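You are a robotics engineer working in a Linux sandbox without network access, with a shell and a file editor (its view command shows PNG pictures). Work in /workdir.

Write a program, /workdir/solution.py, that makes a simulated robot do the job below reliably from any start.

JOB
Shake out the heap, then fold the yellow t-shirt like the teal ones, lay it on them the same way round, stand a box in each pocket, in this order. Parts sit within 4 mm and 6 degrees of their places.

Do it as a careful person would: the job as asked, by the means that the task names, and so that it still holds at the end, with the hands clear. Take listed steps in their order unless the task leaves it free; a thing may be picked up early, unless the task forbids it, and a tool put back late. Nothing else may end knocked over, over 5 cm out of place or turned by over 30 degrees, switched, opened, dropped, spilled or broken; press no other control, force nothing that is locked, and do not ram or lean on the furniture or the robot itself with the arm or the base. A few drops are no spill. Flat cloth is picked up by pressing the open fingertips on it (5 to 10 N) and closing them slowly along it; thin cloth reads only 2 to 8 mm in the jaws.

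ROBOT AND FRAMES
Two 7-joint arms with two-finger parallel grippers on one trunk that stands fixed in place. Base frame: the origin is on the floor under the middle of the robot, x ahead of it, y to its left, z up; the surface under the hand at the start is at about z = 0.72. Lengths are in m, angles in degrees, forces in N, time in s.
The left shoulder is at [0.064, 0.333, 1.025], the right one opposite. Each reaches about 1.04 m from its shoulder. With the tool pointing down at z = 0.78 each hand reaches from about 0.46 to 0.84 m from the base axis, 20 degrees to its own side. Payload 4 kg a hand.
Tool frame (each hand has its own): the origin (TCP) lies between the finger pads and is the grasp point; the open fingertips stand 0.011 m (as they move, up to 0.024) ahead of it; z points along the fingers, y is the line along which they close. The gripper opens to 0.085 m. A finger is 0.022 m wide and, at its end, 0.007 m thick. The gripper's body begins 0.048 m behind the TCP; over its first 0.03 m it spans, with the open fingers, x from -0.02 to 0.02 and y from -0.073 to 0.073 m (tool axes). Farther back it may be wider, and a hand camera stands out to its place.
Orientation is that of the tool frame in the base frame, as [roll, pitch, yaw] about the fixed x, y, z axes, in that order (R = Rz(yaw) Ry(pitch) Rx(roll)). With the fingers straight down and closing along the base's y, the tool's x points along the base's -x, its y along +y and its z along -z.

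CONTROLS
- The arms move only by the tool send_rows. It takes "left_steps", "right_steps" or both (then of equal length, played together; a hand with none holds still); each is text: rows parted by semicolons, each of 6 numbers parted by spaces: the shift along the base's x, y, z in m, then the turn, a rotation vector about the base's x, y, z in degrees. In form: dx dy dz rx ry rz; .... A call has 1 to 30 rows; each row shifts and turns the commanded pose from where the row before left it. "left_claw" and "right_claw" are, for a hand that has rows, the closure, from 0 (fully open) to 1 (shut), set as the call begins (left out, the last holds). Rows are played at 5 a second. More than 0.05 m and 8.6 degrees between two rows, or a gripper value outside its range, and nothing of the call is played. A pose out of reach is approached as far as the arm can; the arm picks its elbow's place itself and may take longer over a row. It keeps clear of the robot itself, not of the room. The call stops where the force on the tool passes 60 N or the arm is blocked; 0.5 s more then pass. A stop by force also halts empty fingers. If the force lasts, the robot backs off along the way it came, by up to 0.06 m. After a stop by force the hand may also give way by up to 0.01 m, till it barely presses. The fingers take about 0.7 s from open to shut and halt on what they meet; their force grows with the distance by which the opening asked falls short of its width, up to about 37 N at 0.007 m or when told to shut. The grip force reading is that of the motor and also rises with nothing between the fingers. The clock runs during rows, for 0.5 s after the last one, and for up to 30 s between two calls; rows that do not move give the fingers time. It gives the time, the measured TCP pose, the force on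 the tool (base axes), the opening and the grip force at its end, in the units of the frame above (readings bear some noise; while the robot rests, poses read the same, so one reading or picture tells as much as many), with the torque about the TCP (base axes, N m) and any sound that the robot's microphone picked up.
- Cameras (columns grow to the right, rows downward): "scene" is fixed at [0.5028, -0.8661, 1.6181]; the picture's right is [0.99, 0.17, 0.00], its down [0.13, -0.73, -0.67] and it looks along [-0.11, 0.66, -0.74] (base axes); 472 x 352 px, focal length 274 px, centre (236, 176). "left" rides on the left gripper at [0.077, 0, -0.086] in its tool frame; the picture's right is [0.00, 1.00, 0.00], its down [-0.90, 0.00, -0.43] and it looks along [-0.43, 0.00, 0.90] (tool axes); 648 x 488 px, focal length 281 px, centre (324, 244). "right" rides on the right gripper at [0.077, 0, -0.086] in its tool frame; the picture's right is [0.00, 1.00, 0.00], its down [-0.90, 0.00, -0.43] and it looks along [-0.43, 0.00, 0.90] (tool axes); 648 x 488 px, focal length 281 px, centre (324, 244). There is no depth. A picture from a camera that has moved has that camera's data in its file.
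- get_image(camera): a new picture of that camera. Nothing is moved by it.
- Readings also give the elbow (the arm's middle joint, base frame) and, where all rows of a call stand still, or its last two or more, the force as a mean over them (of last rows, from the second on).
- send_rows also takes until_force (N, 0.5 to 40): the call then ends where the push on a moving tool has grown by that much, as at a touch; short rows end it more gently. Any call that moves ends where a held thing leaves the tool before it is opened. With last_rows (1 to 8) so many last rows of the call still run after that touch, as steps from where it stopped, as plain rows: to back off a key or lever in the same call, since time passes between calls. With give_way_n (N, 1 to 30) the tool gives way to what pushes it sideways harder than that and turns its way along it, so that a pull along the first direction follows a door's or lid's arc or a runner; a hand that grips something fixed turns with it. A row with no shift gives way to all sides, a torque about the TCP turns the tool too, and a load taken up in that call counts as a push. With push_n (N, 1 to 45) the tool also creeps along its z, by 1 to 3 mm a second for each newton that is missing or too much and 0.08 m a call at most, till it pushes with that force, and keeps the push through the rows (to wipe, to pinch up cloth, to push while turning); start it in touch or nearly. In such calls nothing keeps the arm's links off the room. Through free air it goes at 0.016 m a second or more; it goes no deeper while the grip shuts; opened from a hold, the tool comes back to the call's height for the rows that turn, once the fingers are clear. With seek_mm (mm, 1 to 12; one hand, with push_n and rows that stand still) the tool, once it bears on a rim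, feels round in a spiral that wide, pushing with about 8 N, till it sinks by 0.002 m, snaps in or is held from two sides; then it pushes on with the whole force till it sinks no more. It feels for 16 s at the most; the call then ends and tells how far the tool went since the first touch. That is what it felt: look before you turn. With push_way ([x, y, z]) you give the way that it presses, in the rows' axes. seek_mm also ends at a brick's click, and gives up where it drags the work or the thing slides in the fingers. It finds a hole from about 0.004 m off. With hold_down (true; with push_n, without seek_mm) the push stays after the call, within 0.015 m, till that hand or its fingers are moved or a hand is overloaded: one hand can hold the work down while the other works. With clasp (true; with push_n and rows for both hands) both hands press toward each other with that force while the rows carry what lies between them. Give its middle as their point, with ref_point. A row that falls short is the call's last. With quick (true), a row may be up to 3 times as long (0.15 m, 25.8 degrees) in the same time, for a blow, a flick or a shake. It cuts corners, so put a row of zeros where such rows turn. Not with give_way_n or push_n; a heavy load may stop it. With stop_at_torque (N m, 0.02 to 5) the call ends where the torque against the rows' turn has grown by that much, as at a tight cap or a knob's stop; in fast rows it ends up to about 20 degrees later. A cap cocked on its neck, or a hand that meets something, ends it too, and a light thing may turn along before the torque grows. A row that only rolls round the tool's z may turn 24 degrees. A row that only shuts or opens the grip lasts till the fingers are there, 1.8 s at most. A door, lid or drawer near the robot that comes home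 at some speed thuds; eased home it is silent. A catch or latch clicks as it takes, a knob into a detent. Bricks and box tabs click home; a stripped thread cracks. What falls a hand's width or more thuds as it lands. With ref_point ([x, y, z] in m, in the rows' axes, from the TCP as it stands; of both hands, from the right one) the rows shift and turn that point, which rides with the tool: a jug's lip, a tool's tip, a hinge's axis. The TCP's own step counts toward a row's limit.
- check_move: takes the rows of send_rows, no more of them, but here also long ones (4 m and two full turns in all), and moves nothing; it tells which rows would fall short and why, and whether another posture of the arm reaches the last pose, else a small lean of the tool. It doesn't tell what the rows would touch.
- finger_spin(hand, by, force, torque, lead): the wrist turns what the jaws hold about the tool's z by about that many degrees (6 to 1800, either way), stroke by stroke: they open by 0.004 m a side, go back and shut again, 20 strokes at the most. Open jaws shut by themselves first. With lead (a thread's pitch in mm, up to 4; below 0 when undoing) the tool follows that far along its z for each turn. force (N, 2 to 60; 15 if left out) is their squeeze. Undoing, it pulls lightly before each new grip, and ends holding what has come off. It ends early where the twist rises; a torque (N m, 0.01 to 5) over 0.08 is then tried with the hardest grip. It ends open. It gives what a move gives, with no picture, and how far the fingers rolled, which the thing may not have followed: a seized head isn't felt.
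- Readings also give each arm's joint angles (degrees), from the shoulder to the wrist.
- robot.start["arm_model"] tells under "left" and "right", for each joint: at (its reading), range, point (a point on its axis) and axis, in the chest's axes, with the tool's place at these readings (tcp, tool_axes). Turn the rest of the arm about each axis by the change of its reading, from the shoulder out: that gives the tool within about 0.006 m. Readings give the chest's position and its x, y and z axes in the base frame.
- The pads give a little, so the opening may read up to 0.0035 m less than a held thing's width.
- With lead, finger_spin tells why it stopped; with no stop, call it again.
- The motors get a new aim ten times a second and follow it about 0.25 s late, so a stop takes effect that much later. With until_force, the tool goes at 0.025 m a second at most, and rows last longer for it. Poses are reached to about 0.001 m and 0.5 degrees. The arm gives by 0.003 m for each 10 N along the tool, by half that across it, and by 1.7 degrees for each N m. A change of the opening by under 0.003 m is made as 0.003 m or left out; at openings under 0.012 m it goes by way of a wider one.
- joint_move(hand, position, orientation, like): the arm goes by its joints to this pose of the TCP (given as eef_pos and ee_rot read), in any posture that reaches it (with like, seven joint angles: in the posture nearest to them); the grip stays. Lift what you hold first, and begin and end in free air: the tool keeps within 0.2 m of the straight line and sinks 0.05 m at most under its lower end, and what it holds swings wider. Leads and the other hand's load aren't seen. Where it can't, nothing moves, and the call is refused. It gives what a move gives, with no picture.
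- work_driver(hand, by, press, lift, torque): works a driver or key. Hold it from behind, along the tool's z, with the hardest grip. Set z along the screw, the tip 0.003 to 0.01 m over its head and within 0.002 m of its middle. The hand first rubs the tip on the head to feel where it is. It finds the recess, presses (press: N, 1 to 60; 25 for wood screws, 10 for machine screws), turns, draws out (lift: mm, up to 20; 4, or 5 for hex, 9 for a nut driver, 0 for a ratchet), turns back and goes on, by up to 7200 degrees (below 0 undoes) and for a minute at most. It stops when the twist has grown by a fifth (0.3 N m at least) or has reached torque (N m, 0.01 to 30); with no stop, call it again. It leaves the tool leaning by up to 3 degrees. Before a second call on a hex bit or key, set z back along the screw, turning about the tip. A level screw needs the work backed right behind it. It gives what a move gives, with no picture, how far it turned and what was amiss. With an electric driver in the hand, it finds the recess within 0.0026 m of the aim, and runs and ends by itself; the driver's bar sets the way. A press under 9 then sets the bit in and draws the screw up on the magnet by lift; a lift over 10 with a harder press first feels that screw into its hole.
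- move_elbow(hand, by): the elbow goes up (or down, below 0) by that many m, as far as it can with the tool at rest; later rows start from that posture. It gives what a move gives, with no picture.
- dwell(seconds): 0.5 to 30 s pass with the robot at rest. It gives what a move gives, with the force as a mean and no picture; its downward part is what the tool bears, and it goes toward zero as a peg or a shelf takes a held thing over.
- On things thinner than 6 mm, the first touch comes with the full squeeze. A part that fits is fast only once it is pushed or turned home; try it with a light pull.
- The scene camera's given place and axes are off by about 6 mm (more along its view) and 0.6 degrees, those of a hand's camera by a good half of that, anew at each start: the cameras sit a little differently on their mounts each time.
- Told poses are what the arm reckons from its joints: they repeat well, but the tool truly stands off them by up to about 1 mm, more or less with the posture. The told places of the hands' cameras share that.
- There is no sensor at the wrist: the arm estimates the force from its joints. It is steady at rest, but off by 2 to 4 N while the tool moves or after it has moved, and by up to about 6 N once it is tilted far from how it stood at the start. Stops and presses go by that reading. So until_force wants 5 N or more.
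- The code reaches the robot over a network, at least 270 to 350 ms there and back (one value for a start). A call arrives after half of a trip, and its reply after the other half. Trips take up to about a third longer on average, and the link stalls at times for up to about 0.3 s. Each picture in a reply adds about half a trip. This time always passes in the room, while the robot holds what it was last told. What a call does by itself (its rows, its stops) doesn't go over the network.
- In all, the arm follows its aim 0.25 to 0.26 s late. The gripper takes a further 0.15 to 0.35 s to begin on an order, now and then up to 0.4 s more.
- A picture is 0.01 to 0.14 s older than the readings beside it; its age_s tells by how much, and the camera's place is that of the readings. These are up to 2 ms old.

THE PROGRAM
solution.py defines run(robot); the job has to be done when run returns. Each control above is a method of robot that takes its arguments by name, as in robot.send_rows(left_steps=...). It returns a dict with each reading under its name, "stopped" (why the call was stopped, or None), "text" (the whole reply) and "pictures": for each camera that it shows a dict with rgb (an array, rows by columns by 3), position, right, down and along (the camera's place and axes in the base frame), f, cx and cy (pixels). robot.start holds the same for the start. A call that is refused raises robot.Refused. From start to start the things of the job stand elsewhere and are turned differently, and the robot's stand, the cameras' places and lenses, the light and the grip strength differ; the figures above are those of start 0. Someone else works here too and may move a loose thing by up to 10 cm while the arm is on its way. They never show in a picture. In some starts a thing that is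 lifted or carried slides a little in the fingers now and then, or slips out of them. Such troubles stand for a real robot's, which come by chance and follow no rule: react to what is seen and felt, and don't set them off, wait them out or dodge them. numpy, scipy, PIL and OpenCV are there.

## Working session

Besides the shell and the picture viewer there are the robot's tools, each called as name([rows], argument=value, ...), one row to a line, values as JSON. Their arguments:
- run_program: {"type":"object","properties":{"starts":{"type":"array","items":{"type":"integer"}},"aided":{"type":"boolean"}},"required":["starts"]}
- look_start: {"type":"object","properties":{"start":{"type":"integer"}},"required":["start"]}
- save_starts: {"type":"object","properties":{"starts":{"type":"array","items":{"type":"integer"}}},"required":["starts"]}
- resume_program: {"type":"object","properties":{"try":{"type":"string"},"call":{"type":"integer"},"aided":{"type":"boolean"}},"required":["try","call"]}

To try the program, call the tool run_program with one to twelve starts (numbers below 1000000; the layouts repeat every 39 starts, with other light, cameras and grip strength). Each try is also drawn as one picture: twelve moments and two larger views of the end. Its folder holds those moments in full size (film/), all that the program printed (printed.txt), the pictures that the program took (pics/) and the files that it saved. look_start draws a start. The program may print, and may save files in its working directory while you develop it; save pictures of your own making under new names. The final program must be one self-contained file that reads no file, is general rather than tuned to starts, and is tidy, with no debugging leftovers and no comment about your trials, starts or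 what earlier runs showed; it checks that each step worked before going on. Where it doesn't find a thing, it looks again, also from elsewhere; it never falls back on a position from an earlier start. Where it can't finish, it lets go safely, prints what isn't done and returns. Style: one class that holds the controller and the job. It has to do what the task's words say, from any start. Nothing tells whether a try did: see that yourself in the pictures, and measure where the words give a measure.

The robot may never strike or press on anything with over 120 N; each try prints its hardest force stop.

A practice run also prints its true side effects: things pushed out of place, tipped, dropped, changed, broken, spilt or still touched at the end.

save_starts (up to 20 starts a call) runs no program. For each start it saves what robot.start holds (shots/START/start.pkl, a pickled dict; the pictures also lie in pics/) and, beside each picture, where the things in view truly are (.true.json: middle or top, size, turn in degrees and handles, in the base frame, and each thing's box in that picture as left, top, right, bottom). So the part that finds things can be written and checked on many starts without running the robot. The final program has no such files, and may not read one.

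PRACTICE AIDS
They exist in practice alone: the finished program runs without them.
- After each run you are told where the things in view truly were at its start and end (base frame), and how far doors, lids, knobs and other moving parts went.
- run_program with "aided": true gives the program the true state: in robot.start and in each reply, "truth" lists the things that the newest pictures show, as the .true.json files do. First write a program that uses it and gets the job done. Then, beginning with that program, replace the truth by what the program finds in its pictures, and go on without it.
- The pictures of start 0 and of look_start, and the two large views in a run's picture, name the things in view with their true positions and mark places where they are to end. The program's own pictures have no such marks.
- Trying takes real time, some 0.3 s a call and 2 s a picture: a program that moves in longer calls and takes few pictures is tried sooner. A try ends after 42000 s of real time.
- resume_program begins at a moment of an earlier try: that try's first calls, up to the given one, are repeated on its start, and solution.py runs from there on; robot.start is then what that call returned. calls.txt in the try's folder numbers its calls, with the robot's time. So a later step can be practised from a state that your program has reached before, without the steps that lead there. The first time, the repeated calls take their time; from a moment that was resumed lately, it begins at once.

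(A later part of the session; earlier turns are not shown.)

```bash
cd /workdir/dev/src; wc -l *.py; cat a_core.py
```

```text
  513 a_core.py
  470 b_cloth.py
  163 c_see.py
  365 d_boxes.py
   12 x1.py
    5 x2.py
    5 x3.py
    4 x4.py
    7 x5.py
   35 x6.py
   10 x7.py
   16 x8.py
   38 z_dev.py
 1643 total
"""Shake out and fold the yellow t-shirt, lay it on the teal pile, stand a box in each pocket."""
from itertools import product
from types import SimpleNamespace

import cv2
import numpy as np
from scipy import ndimage
from scipy.optimize import least_squares
from scipy.spatial.distance import cdist
from scipy.spatial.transform import Rotation

HANDS = ("left", "right")
SIDE = {"left": 1, "right": -1}
OTHER = {"left": "right", "right": "left"}
X, Y, Z = np.eye(3)
TABLE = 0.72

# The robot
SHOULDER = {h: np.array([0.062, 0.332 * SIDE[h], 1.025]) for h in HANDS}
UPPER_ARM, FOREARM, WRIST = 0.4208, 0.3143, 0.3095
ARM_ROOM = 0.145            # between the middle lines of the two arms
CAMERA = np.array([0.077, 0.0, -0.086])
MAX_OPENING = 0.085
TIP = 0.022                 # from the TCP to the ends of nearly shut fingers
FLICK = np.array([-0.04, 0, 0.08, 0, 0, 0])
MOUNT_SPREAD = np.array([0.004] * 3 + [0.005] * 3 + [0.015])
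RIGHT_VIEWS = ((0.02, 0, 0.36, 180), (0.02, 0.12, 0.21, 255), (0.08, 0, 0.21, 180), (0.02, -0.1, 0.21, 105))
LEFT_VIEWS = ((0.1, 0.17, 0.46, 150), (0.1, 0.13, 0.23, 180), (0.02, 0.17, 0.22, 100))    # camera offsets and yaws
CLEAR_ROWS = 285            # below this row a hand camera sees its own fingers

# The shirt
BODY_LENGTH = 0.426
NECK_LINE = np.array([(0, -0.011), (0.025, -0.009), (0.051, 0), (0.094, -0.024), (0.131, -0.04)])
FOLD_LINE = 0.093           # from the shirt's middle to where its sides are turned over
FOLDED = np.array([0.222, 0.184])    # length and width of a folded shirt
BADGE_TO_SHOULDER = 0.165   # from the diamond on the chest up to the shoulders beside the collar
PILE_TOP = TABLE + 0.046

# The boxes (width, depth, height) and the block of pockets (across it, toward the pile)
BOX, BOX_ROUNDING = np.array([0.048, 0.034, 0.062]), 0.001
POCKET, BLOCK = np.array([0.0506, 0.0365, 0]), np.array([0.25, 0.12, 0])
POCKETS = np.array([(-0.08, 0, 0), (-0.04, 0.057, 0), (0, 0, 0), (0.04, 0.057, 0), (0.08, 0, 0)])
BLOCK_MIDDLE = np.array([0, 0.028, 0])
POCKET_DEPTH, POCKET_RIM = 0.022, TABLE + 0.026
SEATED_TOP = POCKET_RIM - POCKET_DEPTH + BOX[2]
HOVER = POCKET_DEPTH + 0.014        # how far over its place a box is lined up with it
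CLEAR_HEIGHT = TABLE + 0.16         # of the TCP, over all that stands on the tray
SQUEEZE = 0.0045            # by this much the jaws are asked to close on a box, which is easily crushed


class Job:
    """The controller of both arms, the seeing, and the steps of the job."""

    class Failed(Exception):
        """A step did not do what it should."""

    def __init__(self, robot):
        self.robot = robot
        self.now = dict(robot.start)
        self.pile = self.collar = self.block = self.first_block = None
        self.gripping = self.shaken = False
        self.chance = np.random.default_rng(0)
        self.mount = {h: np.zeros(7) for h in HANDS}

    # ------------------------------------------------------------------ geometry

    @staticmethod
    def way(azimuth):
        return np.array([np.cos(np.radians(azimuth)), np.sin(np.radians(azimuth)), 0.0])

    @staticmethod
    def azimuth(v):
        return np.degrees(np.arctan2(v[1], v[0]))

    @staticmethod
    def unit(v):
        return v / np.linalg.norm(v)

    @staticmethod
    def wrap(angle, period=360):
        return (angle + period / 2) % period - period / 2

    @staticmethod
    def at(point, z):
        return np.array([point[0], point[1], z])

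    @staticmethod
    def raised(pose, height):
        return pose + np.r_[height * Z, 0, 0, 0]

    @staticmethod
    def slant(toward, angle):
        """The direction that leans from straight down toward a level direction."""
        return np.sin(np.radians(angle)) * toward - np.cos(np.radians(angle)) * Z

    @staticmethod
    def frame(angles):
        """Tool axes for (yaw, tilt, lean). The jaws close along yaw + 90 degrees; tilt lifts
        that line out of the level, and lean swings the fingertips about it, toward yaw."""
        return Rotation.from_euler("ZXY", np.asarray(angles) * [1, 1, -1], degrees=True).as_matrix() * [-1, 1, -1]

    @staticmethod
    def as_pose(tcp, axes):
        """The TCP and the tool's axes as x, y, z, yaw, tilt, lean."""
        angles = np.arctan2([-axes[0, 1], axes[2, 1], -axes[2, 0]], [axes[1, 1], np.hypot(*axes[:2, 1]), -axes[2, 2]])
        return np.r_[tcp, np.degrees(angles)]

    @staticmethod
    def finger_drop(axes, opening):
        """How far the lowest corner of the fingertips lies under the TCP."""
        ahead = 0.0235 - 0.0125 * (opening / MAX_OPENING) ** 2.6
        return -axes[..., 2, 2] * ahead + abs(axes[..., 2, 0]) * 0.011 + abs(axes[..., 2, 1]) * (opening / 2 + 0.004)

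    @staticmethod
    def limbs(hand, tcp, axes):
        """The elbow and the wrist as seen from the shoulder, with the elbow up."""
        wrist = tcp - WRIST * axes[..., 2] - SHOULDER[hand]
        distance = np.linalg.norm(wrist, axis=-1, keepdims=True)
        out = wrist / distance
        up = Z - out * out[..., 2:]
        up /= np.linalg.norm(up, axis=-1, keepdims=True) + 1e-9
        span = np.clip(distance, 0.15, UPPER_ARM + FOREARM - 1e-4)
        foot = (UPPER_ARM ** 2 - FOREARM ** 2 + span ** 2) / (2 * span)
        return out * foot + up * np.sqrt(UPPER_ARM ** 2 - foot ** 2), wrist

    def posture(self, hand, tcp, axes):
        """Shoulder-to-wrist distance, wrist bend and wrist roll."""
        def in_tool(v):
            return np.moveaxis((v[..., None, :] @ axes)[..., 0, :], -1, 0)

        elbow, wrist = self.limbs(hand, tcp, axes)
        x, y, z = in_tool(wrist - elbow)
        bend = np.degrees(np.arctan2(np.hypot(x, y), z))
        roll = np.arctan2(-y, x) * (bend > 32)
        twist = np.arctan2(-in_tool(wrist * [1, 1, 0])[1], in_tool(np.cross(wrist, Z))[1])
        return np.linalg.norm(wrist, axis=-1), bend, np.degrees(np.where(abs(roll) > abs(twist), roll, twist))

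    def rearing(self, hand, tcp, axes):
        """Zero unless the upper arm stands nearly upright, where the shoulder is apt to turn over."""
        elbow, wrist = self.limbs(hand, tcp, axes)
        ahead = (elbow * wrist)[..., :2].sum(-1) / np.linalg.norm(wrist[..., :2], axis=-1)
        return 1000 * np.maximum(0.1 - ahead, 0)

    def crowding(self, hand, tcp, axes, rival):
        """Zero where the arm keeps clear of the other one, whose hand has the pose `rival`."""
        def arm(h, tcp, axes):
            elbow, wrist = self.limbs(h, tcp, axes)
            joints = [0.4 * elbow, elbow, wrist, wrist + 0.25 * axes[..., 2]]
            return SHOULDER[h] + np.concatenate([np.linspace(a, b, 5, False) for a, b in zip(joints, joints[1:])])

        own, other = arm(hand, tcp, axes), arm(OTHER[hand], rival[:3], self.frame(rival[3:]))
        apart = cdist(own.reshape(-1, 3), other).min(1).reshape(own.shape[:-1]).min(0)
        return 1000 * np.maximum(ARM_ROOM - apart, 0)

    def strain(self, hand, tcp, axes):
        """Zero where the arm reaches the pose with room to spare, clear of the table, of the
        robot's trunk and of the tall things that stand behind the tray and to its right."""
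        distance, bend, roll = self.posture(hand, tcp, axes)
        camera, wrist = tcp + axes @ CAMERA, tcp - WRIST * axes[..., 2]
        excess = [1000 * (distance - 0.708), 1000 * (0.262 - distance), 3 * (bend - 108), abs(roll) - 160,
                  1000 * (TABLE + 0.052 - camera[..., 2]), 1000 * np.minimum(0.24 - wrist[..., 0], 1.2 - wrist[..., 2])]
        if self.pile is not None:
            for point in (camera, wrist):
                excess.append(1000 * ((point - self.pile - [0.165, 0.3, 0.06]) * [1, -1, 1]).min(-1))
                excess.append(1000 * (self.pile[1] - 0.44 - point[..., 1]))
        return sum(np.maximum(e, 0) for e in excess)

    def fit(self, hand, place, wish, yaw, level=False, rival=None):
        """The pose with the fingertips at place that leans from the wished finger direction no more than
        the arm's reach demands, and its cost. With level, the jaws keep the wish's own tilt if they can."""
        tilt, lean = (g.ravel() for g in np.meshgrid(np.arange(-60, 61, 3.0), np.arange(-66, 67, 3.0)))
        angles = np.c_[np.full_like(tilt, yaw), tilt, lean]
        axes = self.frame(angles)
        tcp = place - TIP * axes[..., 2]
        tcp[:, 2] = place[2] + self.finger_drop(axes, 0)
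        cost = np.degrees(np.arccos(np.clip(axes[..., 2] @ self.unit(wish), -1, 1))) + 100 * self.strain(hand, tcp, axes)
        if level:
            cost += 30 * abs(tilt - 3 * round(np.degrees(np.arcsin(self.unit(wish) @ self.way(yaw + 90))) / 3))
        if rival is not None:
            cost += 6 * self.crowding(hand, tcp, axes, rival)
        k = np.argmin(cost)
        return np.r_[tcp[k], angles[k]], cost[k] + 0.05 * abs(self.posture(hand, tcp[k], axes[k])[2])

    def plan(self, hand, points, closing, slack=0, camera=None, flip=False, rivals=None):
        """Poses that take the fingertips through points of (place, wished finger direction[, turn]).
        The jaws close along the azimuth `closing`, give or take `slack`; `camera` is its better side.
        Where the cloth is flipped, jaws that begin askew end askew the other way.
        Rivals are the other hand's poses at the same moments."""
        options = []
        for offset in np.arange(-slack, slack + 1, 15.0):
            for yaw in (closing + offset - 90, closing + offset + 90):
                yaws = np.linspace(yaw, yaw - 2 * offset * flip, len(points))
                poses, costs = zip(*(self.fit(hand, place, wish, yaws[i] + sum(turn), i == 0, rivals and rivals[i])
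                                     for i, (place, wish, *turn) in enumerate(points)))
                wrong_side = camera is not None and self.way(yaw) @ camera > 0
                between = np.linspace(poses[:-1] or poses, poses[1:] or poses, 6)
                strain = self.strain(hand, between[..., :3], self.frame(between[..., 3:].reshape(-1, 3)).reshape(6, -1, 3, 3))
                options.append((np.mean(costs) + 2 * strain.max() + 0.5 * abs(offset) + 300 * wrong_side, list(poses)))
        return min(options, key=lambda option: option[0])[1]

    def view_pose(self, hand, target, distance, slope=12):
        """The pose from which the hand's camera sees the target in the clear part of its picture."""
        options = []
        for more in range(-24, 40, 3):
            heading = self.azimuth(target - SHOULDER[hand]) * np.clip(more / 9, 0, 1)
            angles = np.array([heading + 180, 0, -(slope + more + 10)])
            axes = self.frame(angles)
            tcp = target - distance * self.slant(self.way(heading), slope + more) - axes @ CAMERA
            cost = 100 * self.strain(hand, tcp, axes) + self.rearing(hand, tcp, axes) + abs(more)
            options.append((cost, np.r_[tcp, angles]))
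        return min(options, key=lambda option: option[0])[1]

    # ------------------------------------------------------------------ moving

    def pose(self, hand):
        """The hand's pose as x, y, z, yaw, tilt, lean."""
        axes = Rotation.from_euler("xyz", self.now[hand + "_ee_rot"], degrees=True).as_matrix()
        return self.as_pose(self.now[hand + "_eef_pos"], axes)

    def shifted(self, hand, shift):
        return self.pose(hand) + np.r_[shift, 0, 0, 0]

    def eased(self, hand, shift, pose=None):
        """A pose, or the hand's own, shifted and leaning a little where the arm would otherwise run out of reach."""
        pose = (self.pose(hand) if pose is None else pose) + np.r_[shift, 0, 0, 0]
        axes = self.frame(pose[3:])
        if self.strain(hand, pose[:3], axes) < 8:
            return pose
        place = self.at(pose[:3] + TIP * axes[:, 2], pose[2] - self.finger_drop(axes, 0))
        return self.fit(hand, place, axes[:, 2], pose[3], rival=self.pose(OTHER[hand]))[0]

    def fingertips(self, hand):
        pose = self.pose(hand)
        return pose[:3] + TIP * self.frame(pose[3:])[:, 2]

    def gap(self, hand):
        return self.now[hand + "_finger_gap"]

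    def unwound(self, hand, pose):
        """The same pose with its yaw within the wrist's one turn."""
        pose = np.array(pose, float)
        wrist = pose[:3] - WRIST * self.frame(pose[3:])[:, 2]
        neutral = 180 + np.clip(self.azimuth(wrist - SHOULDER[hand]), -100, 100)
        pose[3] = neutral + self.wrap(pose[3] - neutral)
        return pose

    def send(self, rows, openings=None, **options):
        """Plays rows of any number. Returns why they were stopped, or None."""
        claws = {h + "_claw": float(np.clip(1 - w / MAX_OPENING, 0, 1)) for h, w in (openings or {}).items()}
        for first in range(0, len(next(iter(rows.values()))), 30):
            steps = {h + "_steps": ";".join(" ".join(f"{v:.5f}" for v in row) for row in r[first:first + 30])
                     for h, r in rows.items()}
            self.now.update(self.robot.send_rows(**steps, **claws, **options))
            if self.now["stopped"]:
                break
        return self.now["stopped"]

    def move(self, ways, openings=None, step=0.045, rest=0, **options):
        """Takes the hands through their lists of poses together, in straight lines."""
        tracks = {h: [self.unwound(h, self.pose(h))] for h in ways}
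        for goals in zip(*ways.values()):
            count, excess = 0, 1
            while excess >= 1:
                count = int(max(count, 1) * excess) + (count > 0)
                legs = {h: self.line(h, tracks[h][-1], self.unwound(h, goal), count) for h, goal in zip(ways, goals)}
                excess = max(self.row_size(change, step) for leg in legs.values() for change in np.diff(leg, axis=0))
            for h, leg in legs.items():
                tracks[h] += list(leg[1:])
        rows = {}
        for h, track in tracks.items():
            track = np.array(track + track[-1:] * rest)
            turned = Rotation.from_matrix(self.frame(track[:, 3:]))
            rows[h] = np.c_[np.diff(track[:, :3], axis=0), (turned[1:] * turned[:-1].inv()).as_rotvec(degrees=True)]
        return self.send(rows, openings, **options)

    def line(self, hand, start, end, count):
        """Poses in even steps from start to end, drawn in where the arm would be stretched straight."""
        poses = np.linspace(start, end, count + 1)
        wrist = poses[:, :3] - WRIST * self.frame(poses[:, 3:])[..., 2] - SHOULDER[hand]
        reach = max(UPPER_ARM + FOREARM - 0.012, np.linalg.norm(wrist[0]))
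        allowed = np.sqrt(np.maximum(reach ** 2 - wrist[:, 2:] ** 2, 0.01))
        poses[:, :2] -= wrist[:, :2] * np.maximum(1 - allowed / np.linalg.norm(wrist[:, :2], axis=1, keepdims=True), 0)
        return poses

    @staticmethod
    def row_size(change, step):
        """Below one where a change of pose is small enough for one row."""
        yaw, tilt, lean = abs(change[3:])
        return max(np.linalg.norm(change[:3]) / step, np.hypot(tilt, yaw + lean) / 8.2)

    def go(self, ways, openings=None, **options):
        """A move that has to get through. Cloth that comes away from open fingers does not end it."""
        stopped = self.move(ways, openings, **options)
        if stopped and "left the tool" in stopped and not (self.gripping or any(self.holds(h) for h in ways)):
            stopped = self.move({h: way[-1:] for h, way in ways.items()}, openings, **options)
        if stopped:
            raise self.Failed(f"a move was stopped: {stopped}")

    def jaws(self, openings, rows=1):
        self.send({h: np.zeros((rows, 6)) for h in openings}, openings)

    def swing_to(self, hand, pose):
        """Goes to a pose by the joints, ending with the elbow up and the wrist unwound."""
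        axes = self.frame(pose[3:])
        _, bend, roll = self.posture(hand, pose[:3], axes)
        heading = self.azimuth(pose[:3] - WRIST * axes[:, 2] - SHOULDER[hand])
        like = [-SIDE[hand] * heading, 35, 0, 80, 0, bend, SIDE[hand] * roll]
        try:
            self.now.update(self.robot.joint_move(
                hand=hand, position=pose[:3].tolist(), like=[float(v) for v in like],
                orientation=Rotation.from_matrix(axes).as_euler("xyz", degrees=True).tolist()))
        except self.robot.Refused:
            self.go({hand: [pose]})

    def stand(self, poses):
        """Takes empty hands to poses in free air, and puts right a wrist or an elbow that has turned over."""
        self.move({h: [pose] for h, pose in poses.items()}, dict.fromkeys(poses, MAX_OPENING))
        for h, pose in poses.items():
            joints = self.wrap(np.array(self.now[h + "_joint angles"]))
            if max(abs(joints[[2, 4]])) > 60 or joints[5] < 0 or np.linalg.norm((self.pose(h) - pose)[:3]) > 0.02:
                print("reset", h, joints.round())
                self.swing_to(h, pose)

    # ------------------------------------------------------------------ seeing

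    def picture(self, camera):
        """A new picture, with its colours measured against the pale table."""
        picture = SimpleNamespace(**self.robot.get_image(camera=camera)["pictures"][camera])
        return self.remounted(self.balanced(picture), self.mount[camera])

    @staticmethod
    def balanced(picture):
        for name in ("position", "right", "down", "along"):
            setattr(picture, name, np.array(getattr(picture, name), float))
        colour = cv2.GaussianBlur(np.asarray(picture.rgb, np.float32), (0, 0), 0.7) + 4
        sample = colour[:CLEAR_ROWS:4, ::4].reshape(-1, 3)
        pale = (sample.max(1) < 1.35 * sample.min(1)) & (sample.mean(1) >= np.percentile(sample.mean(1), 60))
        picture.colour = colour / np.median(sample[pale] if pale.any() else sample, axis=0)
        red, green, blue = cv2.split(picture.colour)
        redness = np.maximum(red - green - 0.5 * abs(green - blue), 0)
        orange = ndimage.binary_fill_holes(redness > 0.1)
        inner = ndimage.binary_erosion(orange, iterations=2)
        border = ndimage.distance_transform_edt(inner, return_distances=False, return_indices=True)
        picture.unprinted = np.where(inner, ndimage.maximum_filter(redness, 3)[tuple(border)], redness)
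        picture.brightness, picture.redness, picture.orange = green, redness, np.float32(orange)
        picture.glare = np.float32((green > 1.12) | (colour[..., 0] > 252))
        return picture

    @staticmethod
    def remounted(picture, change):
        """The picture with its camera shifted (m) and turned (rad) in its own axes, and its lens rescaled."""
        axes = np.c_[picture.right, picture.down, picture.along]
        moved = SimpleNamespace(**vars(picture))
        moved.position = picture.position + axes @ change[:3]
        moved.right, moved.down, moved.along = (axes @ Rotation.from_rotvec(change[3:6]).as_matrix()).T
        moved.f = picture.f * (1 + change[6])
        return moved

    @staticmethod
    def project(picture, points):
        """Columns and rows at which points appear."""
        ray = points - picture.position
        depth = np.maximum(ray @ picture.along, 1e-3)
        return np.stack([ray @ picture.right / depth * picture.f + picture.cx - 0.5,
                         ray @ picture.down / depth * picture.f + picture.cy - 0.5], -1)

    def sample(self, picture, points):
        """The colours at a grid of points; black outside the picture."""
        pixels = self.project(picture, points).astype(np.float32)
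        return cv2.remap(picture.colour, pixels[..., 0], pixels[..., 1], cv2.INTER_LINEAR)

    def top_view(self, picture, centre, half, cell=0.002):
        """The picture as seen from straight above, on the level of centre: (points, colours)."""
        ticks = np.arange(-half, half, cell)
        points = centre + ticks[:, None, None] * X + ticks[None, :, None] * Y
        return points, self.sample(picture, points)

    @staticmethod
    def is_yellow(c):
        return (c[..., 2] < 0.62 * c[..., 1]) & (c[..., 0] > 1.03 * c[..., 1]) & (c[..., 0] < 1.45 * c[..., 1])

    @staticmethod
    def is_teal(c):
        return (c[..., 0] < 0.62 * c[..., 1]) & (abs(c[..., 2] - 1.05 * c[..., 1]) < 0.13 * c[..., 1])

    def patch(self, picture, test, centre, half=0.5, least=0.008):
        """The largest patch of a colour on the level of centre, or None."""
        cell = 0.002
        points, colour = self.top_view(picture, centre, half, cell)
        mask = ndimage.binary_opening(ndimage.binary_closing(test(colour), iterations=2), iterations=1)
        labels, count = ndimage.label(ndimage.binary_fill_holes(mask))
        if count == 0:
            return None
        mask = labels == 1 + np.argmax(np.bincount(labels.ravel())[1:])
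        if mask.sum() * cell ** 2 < least:
            return None
        rim = cv2.findContours(mask.astype(np.uint8), cv2.RETR_EXTERNAL, cv2.CHAIN_APPROX_NONE)[0][0][:, 0]
        outline = self.resampled(points[rim[:, 1], rim[:, 0]], cell)
        pixels = self.project(picture, outline)
        whole = pixels.min() > 5 and pixels[:, 0].max() < 2 * picture.cx - 5 and pixels[:, 1].max() < CLEAR_ROWS + 5
        return SimpleNamespace(picture=picture, points=points[mask], colour=colour[mask], outline=outline, whole=whole,
                               centre=points[mask].mean(0), area=mask.sum() * cell ** 2)

    @staticmethod
    def resampled(outline, spacing):
        """A closed outline, smoothed, anticlockwise, with evenly spaced points."""
        outline = ndimage.gaussian_filter1d(outline, 1.0, axis=0, mode="wrap")
        if np.cross(outline, np.roll(outline, -1, axis=0))[:, 2].sum() < 0:
            outline = outline[::-1]
        closed = np.vstack([outline, outline[:1]])
        run = np.r_[0, np.cumsum(np.linalg.norm(np.diff(closed, axis=0), axis=1))]
        ticks = np.arange(0, run[-1], spacing)
        return np.stack([np.interp(ticks, run, closed[:, k]) for k in range(3)], -1)

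    @staticmethod
    def corners(patch, arm=0.024, bluntest=140):
        """The outline's outward corners: where, how sharp, and which way is inward."""
        outline, k = patch.outline, int(arm / 0.002)
        back, ahead = np.roll(outline, k, axis=0) - outline, np.roll(outline, -k, axis=0) - outline
        angle = np.degrees(np.arctan2(np.cross(ahead, back)[:, 2], (ahead * back).sum(1))) % 360
        peaks = (angle <= ndimage.minimum_filter1d(angle, 2 * k + 1, mode="wrap")) & (angle < bluntest)
        inward = (back + ahead) / (np.linalg.norm(back + ahead, axis=1, keepdims=True) + 1e-9)
        return [SimpleNamespace(index=i, place=outline[i], angle=angle[i], inward=inward[i])
                for i in np.flatnonzero(peaks)]

    def find_hem(self, shirt):
        """The shirt's frame from its hem, a straight edge between two straight sides, or None."""
        outline, hems = np.vstack([shirt.outline] * 3), []
        for a, b, side in product(*[self.corners(shirt, arm=0.04, bluntest=135)] * 2, (90, 45)):
            i = a.index + len(shirt.outline)
            j = i + (b.index - a.index) % len(shirt.outline)
            if not 0.22 < np.linalg.norm(b.place - a.place) < 0.345 or j - i > 190:
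                continue
            edges = [self.fit_line(e) for e in (outline[i - side:i - 15], outline[i + 20:j - 20], outline[j + 15:j + side])]
            first, hem, second = edges
            if max(abs(first.way @ hem.way), abs(second.way @ hem.way)) > 0.45 or first.way @ second.way > -0.88:
                continue
            ends = [self.crossing(first, hem), self.crossing(second, hem)]
            rough = max(e.rough for e in edges)
            if rough < 0.008 and 0.265 < np.linalg.norm(ends[1] - ends[0]) < 0.35:
                up = self.unit(second.way - first.way)
                hems.append(SimpleNamespace(
                    ends=ends, origin=np.mean(ends, axis=0), up=up, across=np.cross(Z, up), skew=abs(up @ hem.way),
                    missing=max(np.linalg.norm(outline - end, axis=1).min() for end in ends), doubt=rough - 0.0002 * side))
        return min(hems, key=lambda hem: hem.doubt, default=None)

    def find_neck(self, shirt):
        """The shirt's frame from its neckline, a hollow between two sloping shoulders, or None."""
        tips, count = self.corners(shirt, arm=0.016, bluntest=155), len(shirt.outline)
        necks = []
        for a, b in zip(tips, tips[1:] + tips[:1]):
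            run = (b.index - a.index) % count
            if not 0.082 < np.linalg.norm(b.place - a.place) < 0.118 or run > 64:
                continue
            across = self.unit(b.place - a.place)
            neck = SimpleNamespace(origin=(a.place + b.place) / 2, across=across, up=np.cross(across, Z),
                                   line=shirt.outline[(a.index + np.arange(-70, run + 71)) % count])
            u, v = self.local(neck.line[50:-50], neck)
            misfit = v - np.interp(abs(u), *NECK_LINE.T)
            neck.rough = np.std(misfit - np.polyfit(u, misfit, 1)[0] * u)
            if neck.rough < 0.006 and v[len(v) // 2] < -0.004 and abs(self.local(shirt.centre, neck)[0]) < 0.05:
                necks.append(neck)
        return min(necks, key=lambda n: n.rough, default=None)

    @staticmethod
    def fit_line(points):
        middle = points.mean(0)
        way = np.linalg.svd(points - middle, full_matrices=False)[2][0]
        way = way * np.sign(way @ (points[-1] - points[0]))
        return SimpleNamespace(middle=middle, way=way, rough=abs((points - middle) @ np.cross(Z, way)).max())

    @staticmethod
    def crossing(a, b):
        normal = np.cross(Z, b.way)
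        return a.middle + a.way * ((b.middle - a.middle) @ normal) / (a.way @ normal)

    @staticmethod
    def local(points, frame):
        """Points as (across, up) in the shirt's frame."""
        return (points - frame.origin) @ frame.across, (points - frame.origin) @ frame.up

    def body_cover(self, shirt, hem):
        """The share of a flat shirt's body that the patch covers, on its poorer side."""
        u, v = self.local(shirt.points, hem)
        inside = (abs(u) < 0.15) & (v > 0.01) & (v < np.minimum(0.41, 0.44 - 0.4 * abs(u)))
        whole = 0.075 * 0.40 + 0.075 * 0.385
        return min((inside & (u * side > 0)).sum() for side in (1, -1)) * 0.002 ** 2 / whole

    def print_share(self, shirt, frame, low, high):
        """The share of a band down the shirt's middle that is printed rather than plain."""
        u, v = self.local(shirt.points, frame)
        band = shirt.colour[(abs(u) < 0.06) & (v > low) & (v < high)]
        if len(band) == 0:
            return 0.0
        blueness = band[:, 2] / band[:, 1]
        return float(np.mean(blueness > np.median(blueness) + 0.1))

    def find_badge(self, shirt, frame):
        """Where the diamond lies on a folded shirt, as (across, up), or None unless it and the lettering show."""
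        def marks(image):
            return np.float32(ndimage.gaussian_filter(image, 1.5) - ndimage.gaussian_filter(image, 7))

        ticks = np.arange(-120, 121) / 1000
        green = self.sample(shirt.picture, frame.origin + ticks[:, None, None] * frame.up + ticks[:, None] * frame.across)[..., 1]
        darkness, matches = marks(-np.log(green + 0.05)), []
        for turn in range(-10, 11, 5):
            v, u = np.tensordot(self.upright(turn)[:2, :2], np.mgrid[-15:66, -60:61], 1)
            pattern = (abs(abs(u) + abs(v) - 28) < 2.5) + 0.35 * ((abs(u) < 52) & (abs(v - 50) < 8))
            _, score, _, (column, row) = cv2.minMaxLoc(cv2.matchTemplate(darkness, marks(pattern), cv2.TM_CCOEFF_NORMED))
            matches.append((score, ticks[column + 60], ticks[row + 15]))
        score, *place = max(matches)
        self.note(f"badge {score:.2f}")
        return place if score > 0.45 else None
```

```bash
cd /workdir/dev/src; cat b_cloth.py
```

```text
    # ------------------------------------------------------------------ looking about

    def look(self, target, offset, yaw=180, hand="right"):
        """A picture of the target by a hand's camera, from about that offset and at about that yaw.
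        No two looks are from quite the same place, so that glare never hides a thing for long."""
        offset = offset + np.r_[self.chance.uniform(-0.02, 0.02, 2), 0]
        grids = np.meshgrid(np.arange(30, 331, 15.0), np.arange(-45, 46, 5.0), np.arange(-60, 46, 5.0), [0, 0.04, 0.08, 0.14])
        *angles, drawn = (g.ravel() for g in grids)
        angles = np.transpose(angles)
        axes = self.frame(angles)
        camera = target + offset + drawn[:, None] * self.unit(self.at(SHOULDER[hand] + 0.45 * X - target, 0) + 1e-6)
        ray = ((target - camera)[:, None] @ axes)[:, 0]
        down, across = np.degrees(np.arctan2(ray[:, :2], ray[:, 2:])).T
        tcp = camera - axes @ CAMERA
        cost = (10 * self.strain(hand, tcp, axes) + abs(down + 8) + 0.4 * abs(across) + 300 * drawn
                + 0.15 * abs(angles[:, 0] - yaw) + 0.2 * np.hypot(angles[:, 1], angles[:, 2])
                + 0.3 * self.rearing(hand, tcp, axes) + self.crowding(hand, tcp, axes, self.pose(OTHER[hand])))
        self.stand({hand: np.c_[tcp, angles][np.argmin(cost)]})
        return self.picture(hand)

    def find_pile(self, near, distance):
        """Finds the teal pile's middle, and the way that its collars point, away from the print."""
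        for shift in (0 * X, 0.12 * X, -0.1 * X, 0.22 * Y, -0.22 * Y):
            self.stand({"right": self.view_pose("right", near + shift, distance, 6)})
            pile = self.patch(self.picture("right"), self.is_teal, self.at(near, PILE_TOP - 0.008), half=0.7, least=0.02)
            if pile and pile.whole:
                badge = pile.points[pile.colour[:, 0] > pile.colour[:, 1]]
                pile = self.rectangle(pile, pile.centre - badge.mean(0) if len(badge) > 30 else X)
                self.pile, self.collar = self.at(pile.origin, PILE_TOP), pile.up
                self.note(f"pile {self.pile.round(3)} {self.azimuth(pile.up):.1f} {pile.length:.3f} {pile.width:.3f}")
                return
        raise self.Failed("the teal pile is not to be seen")

    def survey(self):
        """Finds the pile, and from it the clear table on its left where the shirt is worked."""
        ahead = np.array([0.54, SHOULDER["right"][1], TABLE])
        self.swing_to("left", self.view_pose("left", ahead * [1, -1, 1], 0.6))
        self.swing_to("right", self.view_pose("right", ahead, 0.6, 6))
        self.find_pile(ahead, 0.6)
        front = self.pile[0] - 0.255
        self.near = float(np.clip(0.31, front + 0.005, front + 0.04))
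        self.area = np.array([self.near + 0.22, np.clip(0.15, self.pile[1] + 0.4, self.pile[1] + 0.45), TABLE])

    def parked(self, hand):
        if hand == "right":
            return self.view_pose(hand, self.pile, 0.42, 6)
        place = np.array([0.42, self.area[1] + 0.42, 1.05])
        return self.plan(hand, [(place, -Z)], self.azimuth(place - SHOULDER[hand]) + 90)[0]

    def make_way(self):
        """Takes the right arm to where the left one can reach over the tray."""
        self.stand({"right": self.view_pose("right", self.pile - [0.06, 0.32, 0], 0.42, 6)})

    def see_shirt(self, level=0.003, near=None):
        """The shirt from above, with its edges taken to lie at that level over the table.
        Looks where it should be, then round about, and centres it."""
        spots = [self.area + shift for shift in (0 * X, 0.15 * X + 0.25 * Y, -0.1 * X + 0.25 * Y, -0.45 * Y)]
        if near is not None:
            spots.insert(0, self.at(near, TABLE))
        for _ in range(8):
            spot = spots.pop(0)
            hand = "left" if spot[1] > self.pile[1] + 0.2 else "right"
            self.stand({hand: self.view_pose(hand, spot, 0.58), OTHER[hand]: self.parked(OTHER[hand])})
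            shirt = self.patch(self.picture(hand), self.is_yellow, spot + level * Z, half=0.7)
            if shirt and shirt.whole and np.linalg.norm(shirt.centre - spot) < 0.16:
                return shirt
            if shirt:
                spots.insert(0, self.at(shirt.centre, TABLE))
            if not spots:
                break
        raise self.Failed("the yellow shirt is not to be seen")

    # ------------------------------------------------------------------ handling cloth

    def pinch(self, plans, inward, opening=0.035, level=TABLE, thickness=0):
        """Presses the open fingertips on the cloth at each plan's first pose and shuts them, and again
        farther in where they catch nothing, or less than the thickness of all its layers.
        Over the tray, where the cloth may lie at any height, the hand feels its way down."""
        hands = list(plans)
        for attempt in range(3):
            poses, openings = {}, dict.fromkeys(hands, opening)
            for h in hands:
                poses[h] = plans[h][0] + np.r_[0.006 * attempt * inward[h], 0, 0, 0]
                poses[h][2] = level + 0.0015 - 0.0008 * attempt + self.finger_drop(self.frame(poses[h][3:]), opening)
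            if attempt:
                self.jaws(openings)
            if min(abs(pose[1] - self.pile[1]) for pose in poses.values()) < 0.14:
                self.go({h: [self.raised(poses[h], 0.11)] for h in hands}, openings)
                self.move({h: [poses[h]] for h in hands}, step=0.005, until_force=7)
            else:
                above = {h: np.clip((self.pose(h) - poses[h])[2], 0.02, 0.08) for h in hands}
                self.go({h: [self.raised(poses[h], z) for z in (above[h], 0.01, 0.003, 0)] for h in hands}, openings)
            self.note("press")
            self.jaws(dict.fromkeys(hands, 0))
            self.move({h: [self.shifted(h, 0.012 * Z)] for h in hands}, rest=1)
            self.note("pinched")
            hands = [h for h in hands if not self.holds(h) or attempt == 0 and self.gap(h) < thickness]
            if not hands:
                return
        raise self.Failed("the fingers did not catch the cloth")

    def holds(self, hand):
        return 0.0011 < self.gap(hand) < 0.028

    def carry(self, ways, **options):
        self.go(ways, **options)
        if not all(self.holds(h) for h in ways):
            raise self.Failed("the cloth slipped from the fingers")

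    def release(self, strokes, rise=0.004, clear=0.12):
        """Opens, strokes each edge down the given way, and rises."""
        self.jaws(dict.fromkeys(strokes, 0.03))
        self.go({h: [self.eased(h, stroke + z * Z) for z in (rise, clear / 2, clear)] for h, stroke in strokes.items()},
                step=0.03)

    def shake(self, hands):
        """Flicks what hangs from the hands up and down, and lets it come to rest."""
        rows = np.outer([1, 0, -1, 0] * 2 + [0] * 3, FLICK)
        if self.send(dict.fromkeys(hands, rows), quick=True) or not all(self.holds(h) for h in hands):
            raise self.Failed("the cloth slipped from the fingers")

    def stretch(self):
        """Draws the hands apart till the cloth between them is taut."""
        self.move({h: [self.shifted(h, 0.03 * SIDE[h] * Y)] for h in HANDS}, step=0.005, until_force=5)
        self.note("stretch")
        self.carry({h: [self.shifted(h, -0.003 * SIDE[h] * Y)] for h in HANDS})

    def hang_and_drag(self, tip):
        """Lifts the shirt by one tip with the left hand, shakes it, and draws it out leftward along the table."""
        grasp = self.at(tip.place + 0.022 * tip.inward, TABLE)
        line = [(-0.23, 1.23), (-0.20, 1.15), (0.15, 0.80), (0.225, TABLE + 0.015)]
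        points = [(grasp, -Z), (self.at(0.75 * grasp + 0.25 * self.area, 1.05), -Z), (self.at(self.area - 0.04 * X, 1.33), -Z)]
        points += [(self.at(self.area + y * Y, z), -Z) for y, z in line]
        plan = self.plan("left", points, self.azimuth(tip.inward) + 90, slack=45)
        if grasp[1] < self.pile[1] + 0.2:
            self.make_way()
        self.pinch({"left": plan}, {"left": tip.inward})
        self.carry({"left": [plan[1], plan[2] - FLICK]})
        self.shake(["left"])
        self.shaken = True
        self.carry({"left": plan[3:]}, step=0.04)
        self.release({"left": 0.01 * Y})

    def hang(self, grasps, height):
        """Lifts the shirt by two (place, inward) grasps at the table's near side, stretches it and shakes it."""
        grasps = dict(zip(HANDS, sorted(grasps, key=lambda grasp: -grasp[0][1])))
        left, right = (grasps[h][0] for h in HANDS)
        span = np.linalg.norm(left - right) - 0.01
        turn = np.clip(90 - self.azimuth(left - right), -60, 60)
        line = [((left + right)[0] / 4 + self.near / 2, 0.65 * height), (self.near - 0.02 + FLICK[0], height + FLICK[2])]
        plans = {}
        for h in HANDS:
            points = [(np.array([x, self.area[1] + SIDE[h] * span / 2, TABLE + z]), -Z, turn) for x, z in line]
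            plans[h] = self.plan(h, [(self.at(grasps[h][0], TABLE), -Z)] + points, -turn, slack=30, camera=SIDE[h] * Y)
        self.pinch(plans, {h: grasps[h][1] for h in HANDS})
        self.carry({h: [plans[h][1], plans[h][2] - FLICK] for h in HANDS})
        self.stretch()
        self.shake(HANDS)
        self.note("hanging")

    def lay(self, line, step=0.04):
        """Takes both hands along a line of (x from the near side, height over the table)."""
        self.carry({h: [self.fit(h, np.array([self.near + x, self.fingertips(h)[1], TABLE + z]), -Z, self.pose(h)[3])[0]
                        for x, z in line] for h in HANDS}, step=step)

    # ------------------------------------------------------------------ shaking out

    def best_tip(self, shirt, hem, face_up):
        """The tip to lift the shirt by: the wearer's left sleeve if that can be told. Else, of the first heap,
        a far corner that sticks out, and later a near one, which has hung lowest and so is a single layer."""
        def merit(tip):
            beyond_reach = 0.01 * max(self.fit("left", self.at(tip.place, TABLE), -Z, 180)[1] - 45, 0)
            if hem:
                return tip.place @ (0.4 * hem.up + (-hem.across if face_up else hem.across)) - beyond_reach
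            sharp = 0.0004 * (80 - max(tip.angle, 80))
            if self.shaken:
                return sharp - tip.place[0] + self.chance.uniform(0, 0.05) - beyond_reach
            return sharp + np.linalg.norm(tip.place - shirt.centre) + 0.12 * tip.place[0]

        return max(self.tips(shirt), key=merit)

    def tips(self, shirt):
        sharp = self.corners(shirt)
        return sharp if len(sharp) > 1 else self.corners(shirt, bluntest=179)

    def lay_by_ends(self, shirt, way):
        """Hangs the shirt by its outermost tip one way and by the tip opposite that, which should be the
        sleeves, and lays it down away from the robot. The hands back up as they land, so that the collar,
        which hangs over, comes to lie outward."""
        tips = self.tips(shirt)
        first = max(tips, key=lambda t: t.place @ way)
        second = max(tips, key=lambda t: np.linalg.norm(t.place - first.place) - 0.27 * way[1] * t.place[0])
        self.hang([(t.place + 0.02 * t.inward, t.inward) for t in (first, second)], 0.40)
        self.lay([(-0.06, 0.33), (0.17, 0.11), (0.24, 0.09)])
        self.lay([(0.24, 0.085), (0.235, 0.06), (0.205, 0.012), (0.25, 0.012)], step=0.025)
        self.release(dict.fromkeys(HANDS, 0 * X))

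    def lay_by_hem(self, hem):
        """Hangs the shirt by the hem's corners, so that any tuck falls out, and lays it down toward the robot."""
        inward = [self.unit(self.unit(hem.origin - end) + hem.up) for end in hem.ends]
        self.hang([(end + 0.026 * way, way) for end, way in zip(hem.ends, inward)], 0.47)
        self.lay([(0.37, 0.47), (0.4, 0.42), (0.1, 0.06), (0.035, 0.012)])
        self.release(dict.fromkeys(HANDS, -0.025 * X))

    def flat_frame(self, shirt, hem, neck):
        """The shirt's frame if its body lies open and square from the hem to the collar, else None."""
        up = self.unit(neck.origin - hem.origin) if neck else hem.up
        frame = SimpleNamespace(origin=hem.origin, up=up, across=np.cross(Z, up))
        lack = max(BODY_LENGTH + np.interp(abs(u), *NECK_LINE.T) - self.end(shirt, frame, 1, u, 0.005)
                   for u in np.linspace(-0.12, 0.12, 9))
        self.note(f"flat lack={lack:.3f} bent={up @ hem.across:.3f}")
        square = hem.missing < 0.02 and hem.skew < 0.1 and abs(up @ hem.across) < 0.07
        return frame if square and lack < 0.018 and self.body_cover(shirt, hem) > 0.94 else None

    def shake_out(self):
        """Works the shirt till it lies flat on its face, collar away. Returns it, and its frame."""
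        done = ["", ""]
        for _ in range(self.v.get("turns", 24)):
            shirt = self.see_shirt()
            hem = self.find_hem(shirt)
            neck = self.find_neck(shirt) if hem else None
            is_open = hem and self.body_cover(shirt, hem) > 0.88
            face_up = is_open and self.print_share(shirt, hem, 0.15, 0.35) > 0.02
            promising = self.shaken and hem and hem.up[0] > 0.8 and not face_up
            self.note(f"state {done[2:]} area={shirt.area:.3f} up={face_up} " + (f"neck={neck.rough:.4f} " if neck else "") + (f"miss={hem.missing:.3f} skew={hem.skew:.2f} cover={self.body_cover(shirt, hem):.3f} reach={self.local(shirt.outline, hem)[0].min():.3f} {self.local(shirt.outline, hem)[0].max():.3f}" if hem else ""))
            try:
                if promising and is_open and (frame := self.flat_frame(shirt, hem, neck)):
                    return shirt, frame
                if promising and done[-2:] != ["hem", "hem"]:
                    done.append("hem")
                    self.lay_by_hem(hem)
                elif done[-1] == "drag" or done[-2:] == ["drag", "ends"] and not hem and shirt.area > 0.06:
                    done.append("ends")
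                    self.lay_by_ends(shirt, Y if done[-2] == "drag" else -X)
                else:
                    done.append("drag")
                    self.hang_and_drag(self.best_tip(shirt, hem, face_up))
            except self.Failed as trouble:
                print(trouble)
                self.let_go()
                done.append("failed")
        raise self.Failed("the shirt would not lie flat")

    def let_go(self):
        """Lowers whatever cloth is still held onto the clear table, opens and rises."""
        holding = [h for h in HANDS if self.holds(h)]
        empty = [h for h in HANDS if h not in holding]
        if empty:
            self.move({h: [self.eased(h, 0.05 * Z), self.parked(h)] for h in empty})
        if holding:
            middle = np.mean([self.fingertips(h) for h in holding], axis=0)
            if middle[2] > TABLE + 0.08:
                shift = self.at(self.area - middle, 0)
                self.move({h: [self.eased(h, shift), self.eased(h, shift + (TABLE + 0.08 - middle[2]) * Z)]
                           for h in holding})
            self.jaws(dict.fromkeys(holding, 0.04))
            self.move({h: [self.eased(h, 0.12 * Z)] for h in holding})

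    # ------------------------------------------------------------------ folding

    def arc(self, grasp, landing, height, lean, side_lean=0 * X):
        """Fingertip points that turn a flap over from grasp to landing."""
        back = self.unit(self.at(grasp - landing, 0))
        points = []
        for share in np.linspace(0, 1, 9):
            place = grasp + (landing - grasp) * (1 - np.cos(np.pi * share)) / 2 + height * np.sin(np.pi * share) * Z
            points.append((place, self.unit(self.slant(back, lean * share) + side_lean)))
        return points

    def edge(self, shirt, frame, side, v, band=0.012):
        """How far the outline reaches to one side at the height v."""
        us, vs = self.local(shirt.outline, frame)
        there = abs(vs - v) < band
        if not there.any():
            raise self.Failed("the shirt is not where it was")
        return (side * us[there]).max()

    def end(self, shirt, frame, sign, u, band=0.012):
        """The height v to which the outline reaches toward the collar (sign 1) or the other way (-1), at u."""
        return sign * self.edge(shirt, SimpleNamespace(origin=frame.origin, up=frame.across, across=frame.up), sign, u, band)

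    def middle(self, shirt, frame, v):
        return (self.edge(shirt, frame, 1, v) - self.edge(shirt, frame, -1, v)) / 2

    def profile(self, shirt, frame):
        us, vs = self.local(shirt.outline, frame)
        ticks = np.arange(vs.min() + 0.02, vs.max() - 0.01, 0.045)
        self.note(f"v {vs.min():.3f} {vs.max():.3f} u+ {[int(1000 * self.edge(shirt, frame, 1, v)) for v in ticks]} u- {[int(1000 * self.edge(shirt, frame, -1, v)) for v in ticks]}")

    def fold_side(self, shirt, frame, side):
        """Turns one side over by its hem corner and its sleeve. Returns the shirt as it then lies, and its
        frame taken anew from the crease."""
        outward = side * frame.across
        us, vs = self.local(shirt.outline, frame)
        sleeve = min(vs[np.argmax(side * us + 0.35 * vs - 9 * (vs < 0.22))] - 0.008, 0.35)
        arcs = []
        for v, line, lands in ((sleeve, FOLD_LINE + 0.002, 0.018 - 0.002 * side), (0.028, FOLD_LINE + 0.007, 0.012)):
            u = self.edge(shirt, frame, side, v, 0.004) - 0.014
            base = self.at(frame.origin + v * frame.up, TABLE)
            arcs.append(self.arc(base + u * outward, base + (2 * line - u + 0.012) * outward + lands * Z,
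                                 0.75 * (u - line), 45))
        far, near = HANDS[::side]
        plans = {}
        for h, points in ((far, arcs[0]), (near, arcs[1])) * 2:
            plans[h] = self.plan(h, points, self.azimuth(outward), 60, camera=X, flip=True, rivals=plans.get(OTHER[h]))
        self.go({far: [self.eased(far, 0.2 * Z, plans[far][0])] * 2,
                 near: [self.eased(near, shift, plans[near][0]) for shift in (0.07 * Z - 0.16 * outward, 0.02 * Z)]})
        self.pinch(plans, dict.fromkeys(HANDS, -outward))
        self.carry({h: plan[1:] for h, plan in plans.items()})
        self.release(dict.fromkeys(HANDS, -0.025 * outward), clear=0.05)
        self.go({far: [self.eased(far, 0.2 * (Z + side * Y))]})
        shirt = self.see_shirt(0.008, frame.origin + 0.21 * frame.up)
        self.profile(shirt, frame)
        crease = self.fit_line(np.array([frame.origin + v * frame.up + self.edge(shirt, frame, side, v) * outward
                                         for v in np.arange(0.03, 0.38, 0.03)]))
        if crease.rough > 0.012 or abs((crease.middle - frame.origin) @ outward - FOLD_LINE) > 0.035:
            raise self.Failed("the side did not fold straight")
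        across = np.cross(Z, crease.way)
        frame = SimpleNamespace(origin=crease.middle - side * FOLD_LINE * across, up=crease.way, across=across)
        frame.origin += self.end(shirt, frame, -1, 0, 0.03) * frame.up
        return shirt, frame

    def fold_half(self, shirt, frame):
        """Turns the collar end over onto the hem, a little short of it, so that the hem bears the collar."""
        short, low, stroke, rise, smooth = self.v["half"]
        plans = {}
        for h in HANDS:
            u, hem_u = (self.middle(shirt, frame, v) + out * SIDE[h] for v, out in ((0.34, 0.068), (0.04, 0.072)))
            grasp = frame.origin + u * frame.across + (self.end(shirt, frame, 1, u, 0.003) - 0.014) * frame.up
            landing = frame.origin + hem_u * frame.across + (0.0315 + short) * frame.up
            points = self.arc(self.at(grasp, TABLE), self.at(landing, TABLE + low), 0.125, 20, -0.12 * SIDE[h] * Y)
            plans[h] = self.plan(h, points, self.azimuth(frame.up), slack=45, camera=SIDE[h] * Y, flip=True)
        self.pinch(plans, dict.fromkeys(HANDS, -frame.up), level=TABLE + 0.001)
        self.carry({h: plan[1:] for h, plan in plans.items()})
        self.note("half")
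        self.release(dict.fromkeys(HANDS, -stroke * frame.up), rise=rise)
        shirt = self.see_shirt(0.013, frame.origin + 0.11 * frame.up)
        self.profile(shirt, frame)
        if smooth:
            self.smooth_collar(frame.origin + self.middle(shirt, frame, 0.06) * frame.across, -frame.up, smooth)
            shirt = self.see_shirt(0.013, shirt.centre)
        return self.packet(shirt, -frame.up)

    def smooth_collar(self, edge, outward, height):
        """Strokes a collar that has curled back out over the edge of the folded shirt."""
        hand = "left" if edge[1] > 0 else "right"
        line = ((-0.06, 0.08), (-0.06, 0.012), (-0.03, 0.003), (0.035, 0), (0.045, 0.08))
        points = [(self.at(edge + x * outward, TABLE + height + z), -Z) for x, z in line]
        self.stand({OTHER[hand]: self.parked(OTHER[hand])})
        self.go({hand: self.plan(hand, points, self.azimuth(outward) + 90)}, {hand: 0.06}, step=0.025)

    def rectangle(self, patch, up):
        """The smallest rectangle round a patch, as a frame at its middle that points about the way of up."""
        middle, sizes, angle = cv2.minAreaRect(patch.outline[:, :2].astype(np.float32))
        quarters = round((self.azimuth(up) - angle) / 90)
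        up = self.way(angle + 90 * quarters)
        return SimpleNamespace(origin=self.at(middle, patch.centre[2]), up=up, across=np.cross(Z, up),
                               length=sizes[quarters % 2], width=sizes[1 - quarters % 2], filled=patch.area / np.prod(sizes))

    def packet(self, shirt, up, slack=0):
        """The frame of the folded shirt. It has to be square and of the pile's size, give or take some slack,
        with its print on top and in the middle, and the collar spread out above that."""
        packet = self.rectangle(shirt, up)
        badge = self.find_badge(shirt, packet)
        if badge is None:
            raise self.Failed("the shirt's front does not lie smooth on top")
        packet.crease, packet.shoulders = self.end(shirt, packet, -1, badge[0], 0.03), badge[1] + BADGE_TO_SHOULDER
        room = min(self.end(shirt, packet, 1, badge[0] + u) for u in (0.05, -0.05)) - packet.shoulders
        self.note(f"packet {packet.origin.round(3)} {self.azimuth(packet.up):.0f} L={packet.length:.3f} W={packet.width:.3f} filled={packet.filled:.2f} u={badge[0]:.3f} d={badge[1] - packet.crease:.3f} room={room:.3f}")
        if abs([packet.length, packet.width] - FOLDED).max() > 0.018 + slack or packet.filled < 0.9 - 3 * slack:
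            raise self.Failed("the folded shirt is not square and of the pile's size")
        if abs(badge[0]) > 0.018 + slack or not -0.002 - slack < room < 0.036:
            raise self.Failed("the collar does not lie as it should")
        return packet

    # ------------------------------------------------------------------ laying the shirt on the pile

    def turn_round(self, packet):
        """Presses the open fingertips on the folded shirt and turns it on the table till it lies as the
        teal ones do, where both hands reach it well."""
        turn = self.wrap(self.azimuth(self.collar) - self.azimuth(packet.up))
        start = self.at(packet.origin, TABLE)
        end = np.array([self.near + 0.13, np.clip(0, self.pile[1] + 0.33, self.area[1]), TABLE])
        hand = "left" if start[1] > 0 else "right"
        options = []
        for way in (turn, turn - 360 * np.sign(turn)):
            for yaw in range(0, 360, 15):
                poses = [np.r_[start + (end - start) * share, yaw + way * share, 0, 0] for share in np.linspace(0, 1, 7)]
                poses = np.array([self.unwound(hand, pose) for pose in poses])
                roll = self.posture(hand, poses[:, :3], self.frame(poses[:, 3:]))[2]
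                options.append((abs(way) + abs(roll).max() + 999 * (abs(np.diff(poses[:, 3])).max() > 90), poses))
        poses = min(options, key=lambda option: option[0])[1]
        poses[:, 2] += self.finger_drop(self.frame(poses[0, 3:]), MAX_OPENING) + 0.005
        self.stand({OTHER[hand]: self.parked(OTHER[hand]), hand: self.raised(poses[0], 0.1)})
        self.go({hand: [self.raised(poses[0], 0.025), poses[0]]}, step=0.02)
        self.note(f"spin {self.now[hand + '_wrist_force']}")
        self.go({hand: poses[1:]})
        self.go({hand: [self.eased(hand, 0.12 * Z)]})
        return self.see_shirt(0.013, end)

    def lay_on_pile(self, shirt):
        """Lifts the folded shirt by both shoulders, all layers together, and lays it out over the pile
        from its crease. The fingers lean outward as they land, so that the edge is not tucked under."""
        packet = self.packet(shirt, self.collar, slack=0.005)
        self.find_pile(self.pile, 0.42)
        low, lean, extra, stroke = self.v["lay"]
        turn = self.wrap(self.azimuth(self.collar) - self.azimuth(packet.up))
        if abs(turn) > 30:
            raise self.Failed("the shirt did not turn round")
        middle = self.middle(shirt, packet, 0.04)
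        edges = {h: self.end(shirt, packet, 1, middle + 0.067 * SIDE[h], 0.006) for h in HANDS}
        opening = max(max(edges.values()) - packet.shoulders, 0.006) + 0.04
        plans = {}
        for h in HANDS:
            u, splay = 0.067 * SIDE[h], -0.12 * SIDE[h] * Y
            v = edges[h] + 0.002 - opening / 2
            hang = v - opening / 2 - packet.crease
            grasp = self.at(packet.origin + (middle + u) * packet.across + v * packet.up, TABLE)
            foot = self.pile - packet.length / 2 * self.collar + (u - 0.002) * np.cross(Z, self.collar)
            points = [(grasp, splay - Z), (grasp - 0.3 * hang * packet.up + 0.6 * hang * Z, splay - Z),
                      (self.at(grasp - 0.6 * hang * packet.up, PILE_TOP + hang + 0.06), splay - Z)]
            end = hang + extra
            for x, z, share in ((0, hang + 0.06, 0), (0, hang + 0.012, 0), (0.5 * hang, 0.78 * hang, 0.5),
                                (end - 0.012, 0.052, 1), (end - 0.012, 0.028, 1), (end - 0.006, low, 1), (end, low, 1)):
                points.append((foot + x * self.collar + z * Z, splay + self.slant(self.collar, lean * share), turn))
            plans[h] = self.plan(h, points, self.azimuth(packet.up), slack=30, camera=SIDE[h] * Y)
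        self.pinch(plans, dict.fromkeys(HANDS, -packet.up), opening, level=TABLE + 0.002, thickness=0.0045)
        self.carry({h: plans[h][1:4] for h in HANDS}, step=0.035, rest=4)
        self.carry({h: plans[h][4:7] for h in HANDS}, step=0.025)
        self.carry({h: plans[h][7:] for h in HANDS}, step=0.015)
        self.note("laid")
        self.peek()
        self.release(dict.fromkeys(HANDS, stroke * self.collar), rise=0.012)

    def check_pile(self, slack):
        """The shirt has to lie neatly folded on the teal ones, edge over edge and the same way round."""
        self.stand({h: self.parked(h) for h in HANDS})
        picture = self.picture("right")
        shirt = self.patch(picture, self.is_yellow, self.pile + 0.013 * Z, half=0.4)
        if shirt is None or self.patch(picture, self.is_teal, self.pile, half=0.3):
            raise self.Failed("the shirt does not cover the pile")
        us, vs = self.local(shirt.outline, SimpleNamespace(origin=self.pile, up=self.collar, across=np.cross(Z, self.collar)))
        off = np.array([vs.max(), -vs.min(), us.max(), -us.min()]) - np.repeat(FOLDED, 2) / 2
        self.note(f"on pile {(off * 1e3).round()}")
        self.show()
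        turn = self.wrap(self.azimuth(self.packet(shirt, self.collar, slack).up) - self.azimuth(self.collar))
        if abs(off).max() > 0.016 + slack or abs(turn) > 1500 * slack:
            raise self.Failed("the shirt does not lie square on the pile")

    def fold_and_lay(self):
        """Shakes the shirt out, folds it and lays it on the pile. Begins again if that comes out untidy."""
        for _ in range(self.v.get("rounds", 5)):
            shirt, frame = self.shake_out()
            try:
                self.profile(shirt, frame)
                for side in (1, -1):
                    shirt, frame = self.fold_side(shirt, frame, side)
                self.lay_on_pile(self.turn_round(self.fold_half(shirt, frame)))
                self.check_pile(slack=0.005)
                return
            except self.Failed as trouble:
                print(trouble)
                self.let_go()
        raise self.Failed("the shirt could not be folded and laid neatly")

    def show(self):
        self.go({"left": [self.fit("left", self.pile + [0, 0.24, 0.06], self.slant(-Y, 63), 90)[0]]})
        self.picture("left")
        self.go({"left": [self.parked("left")]})
```

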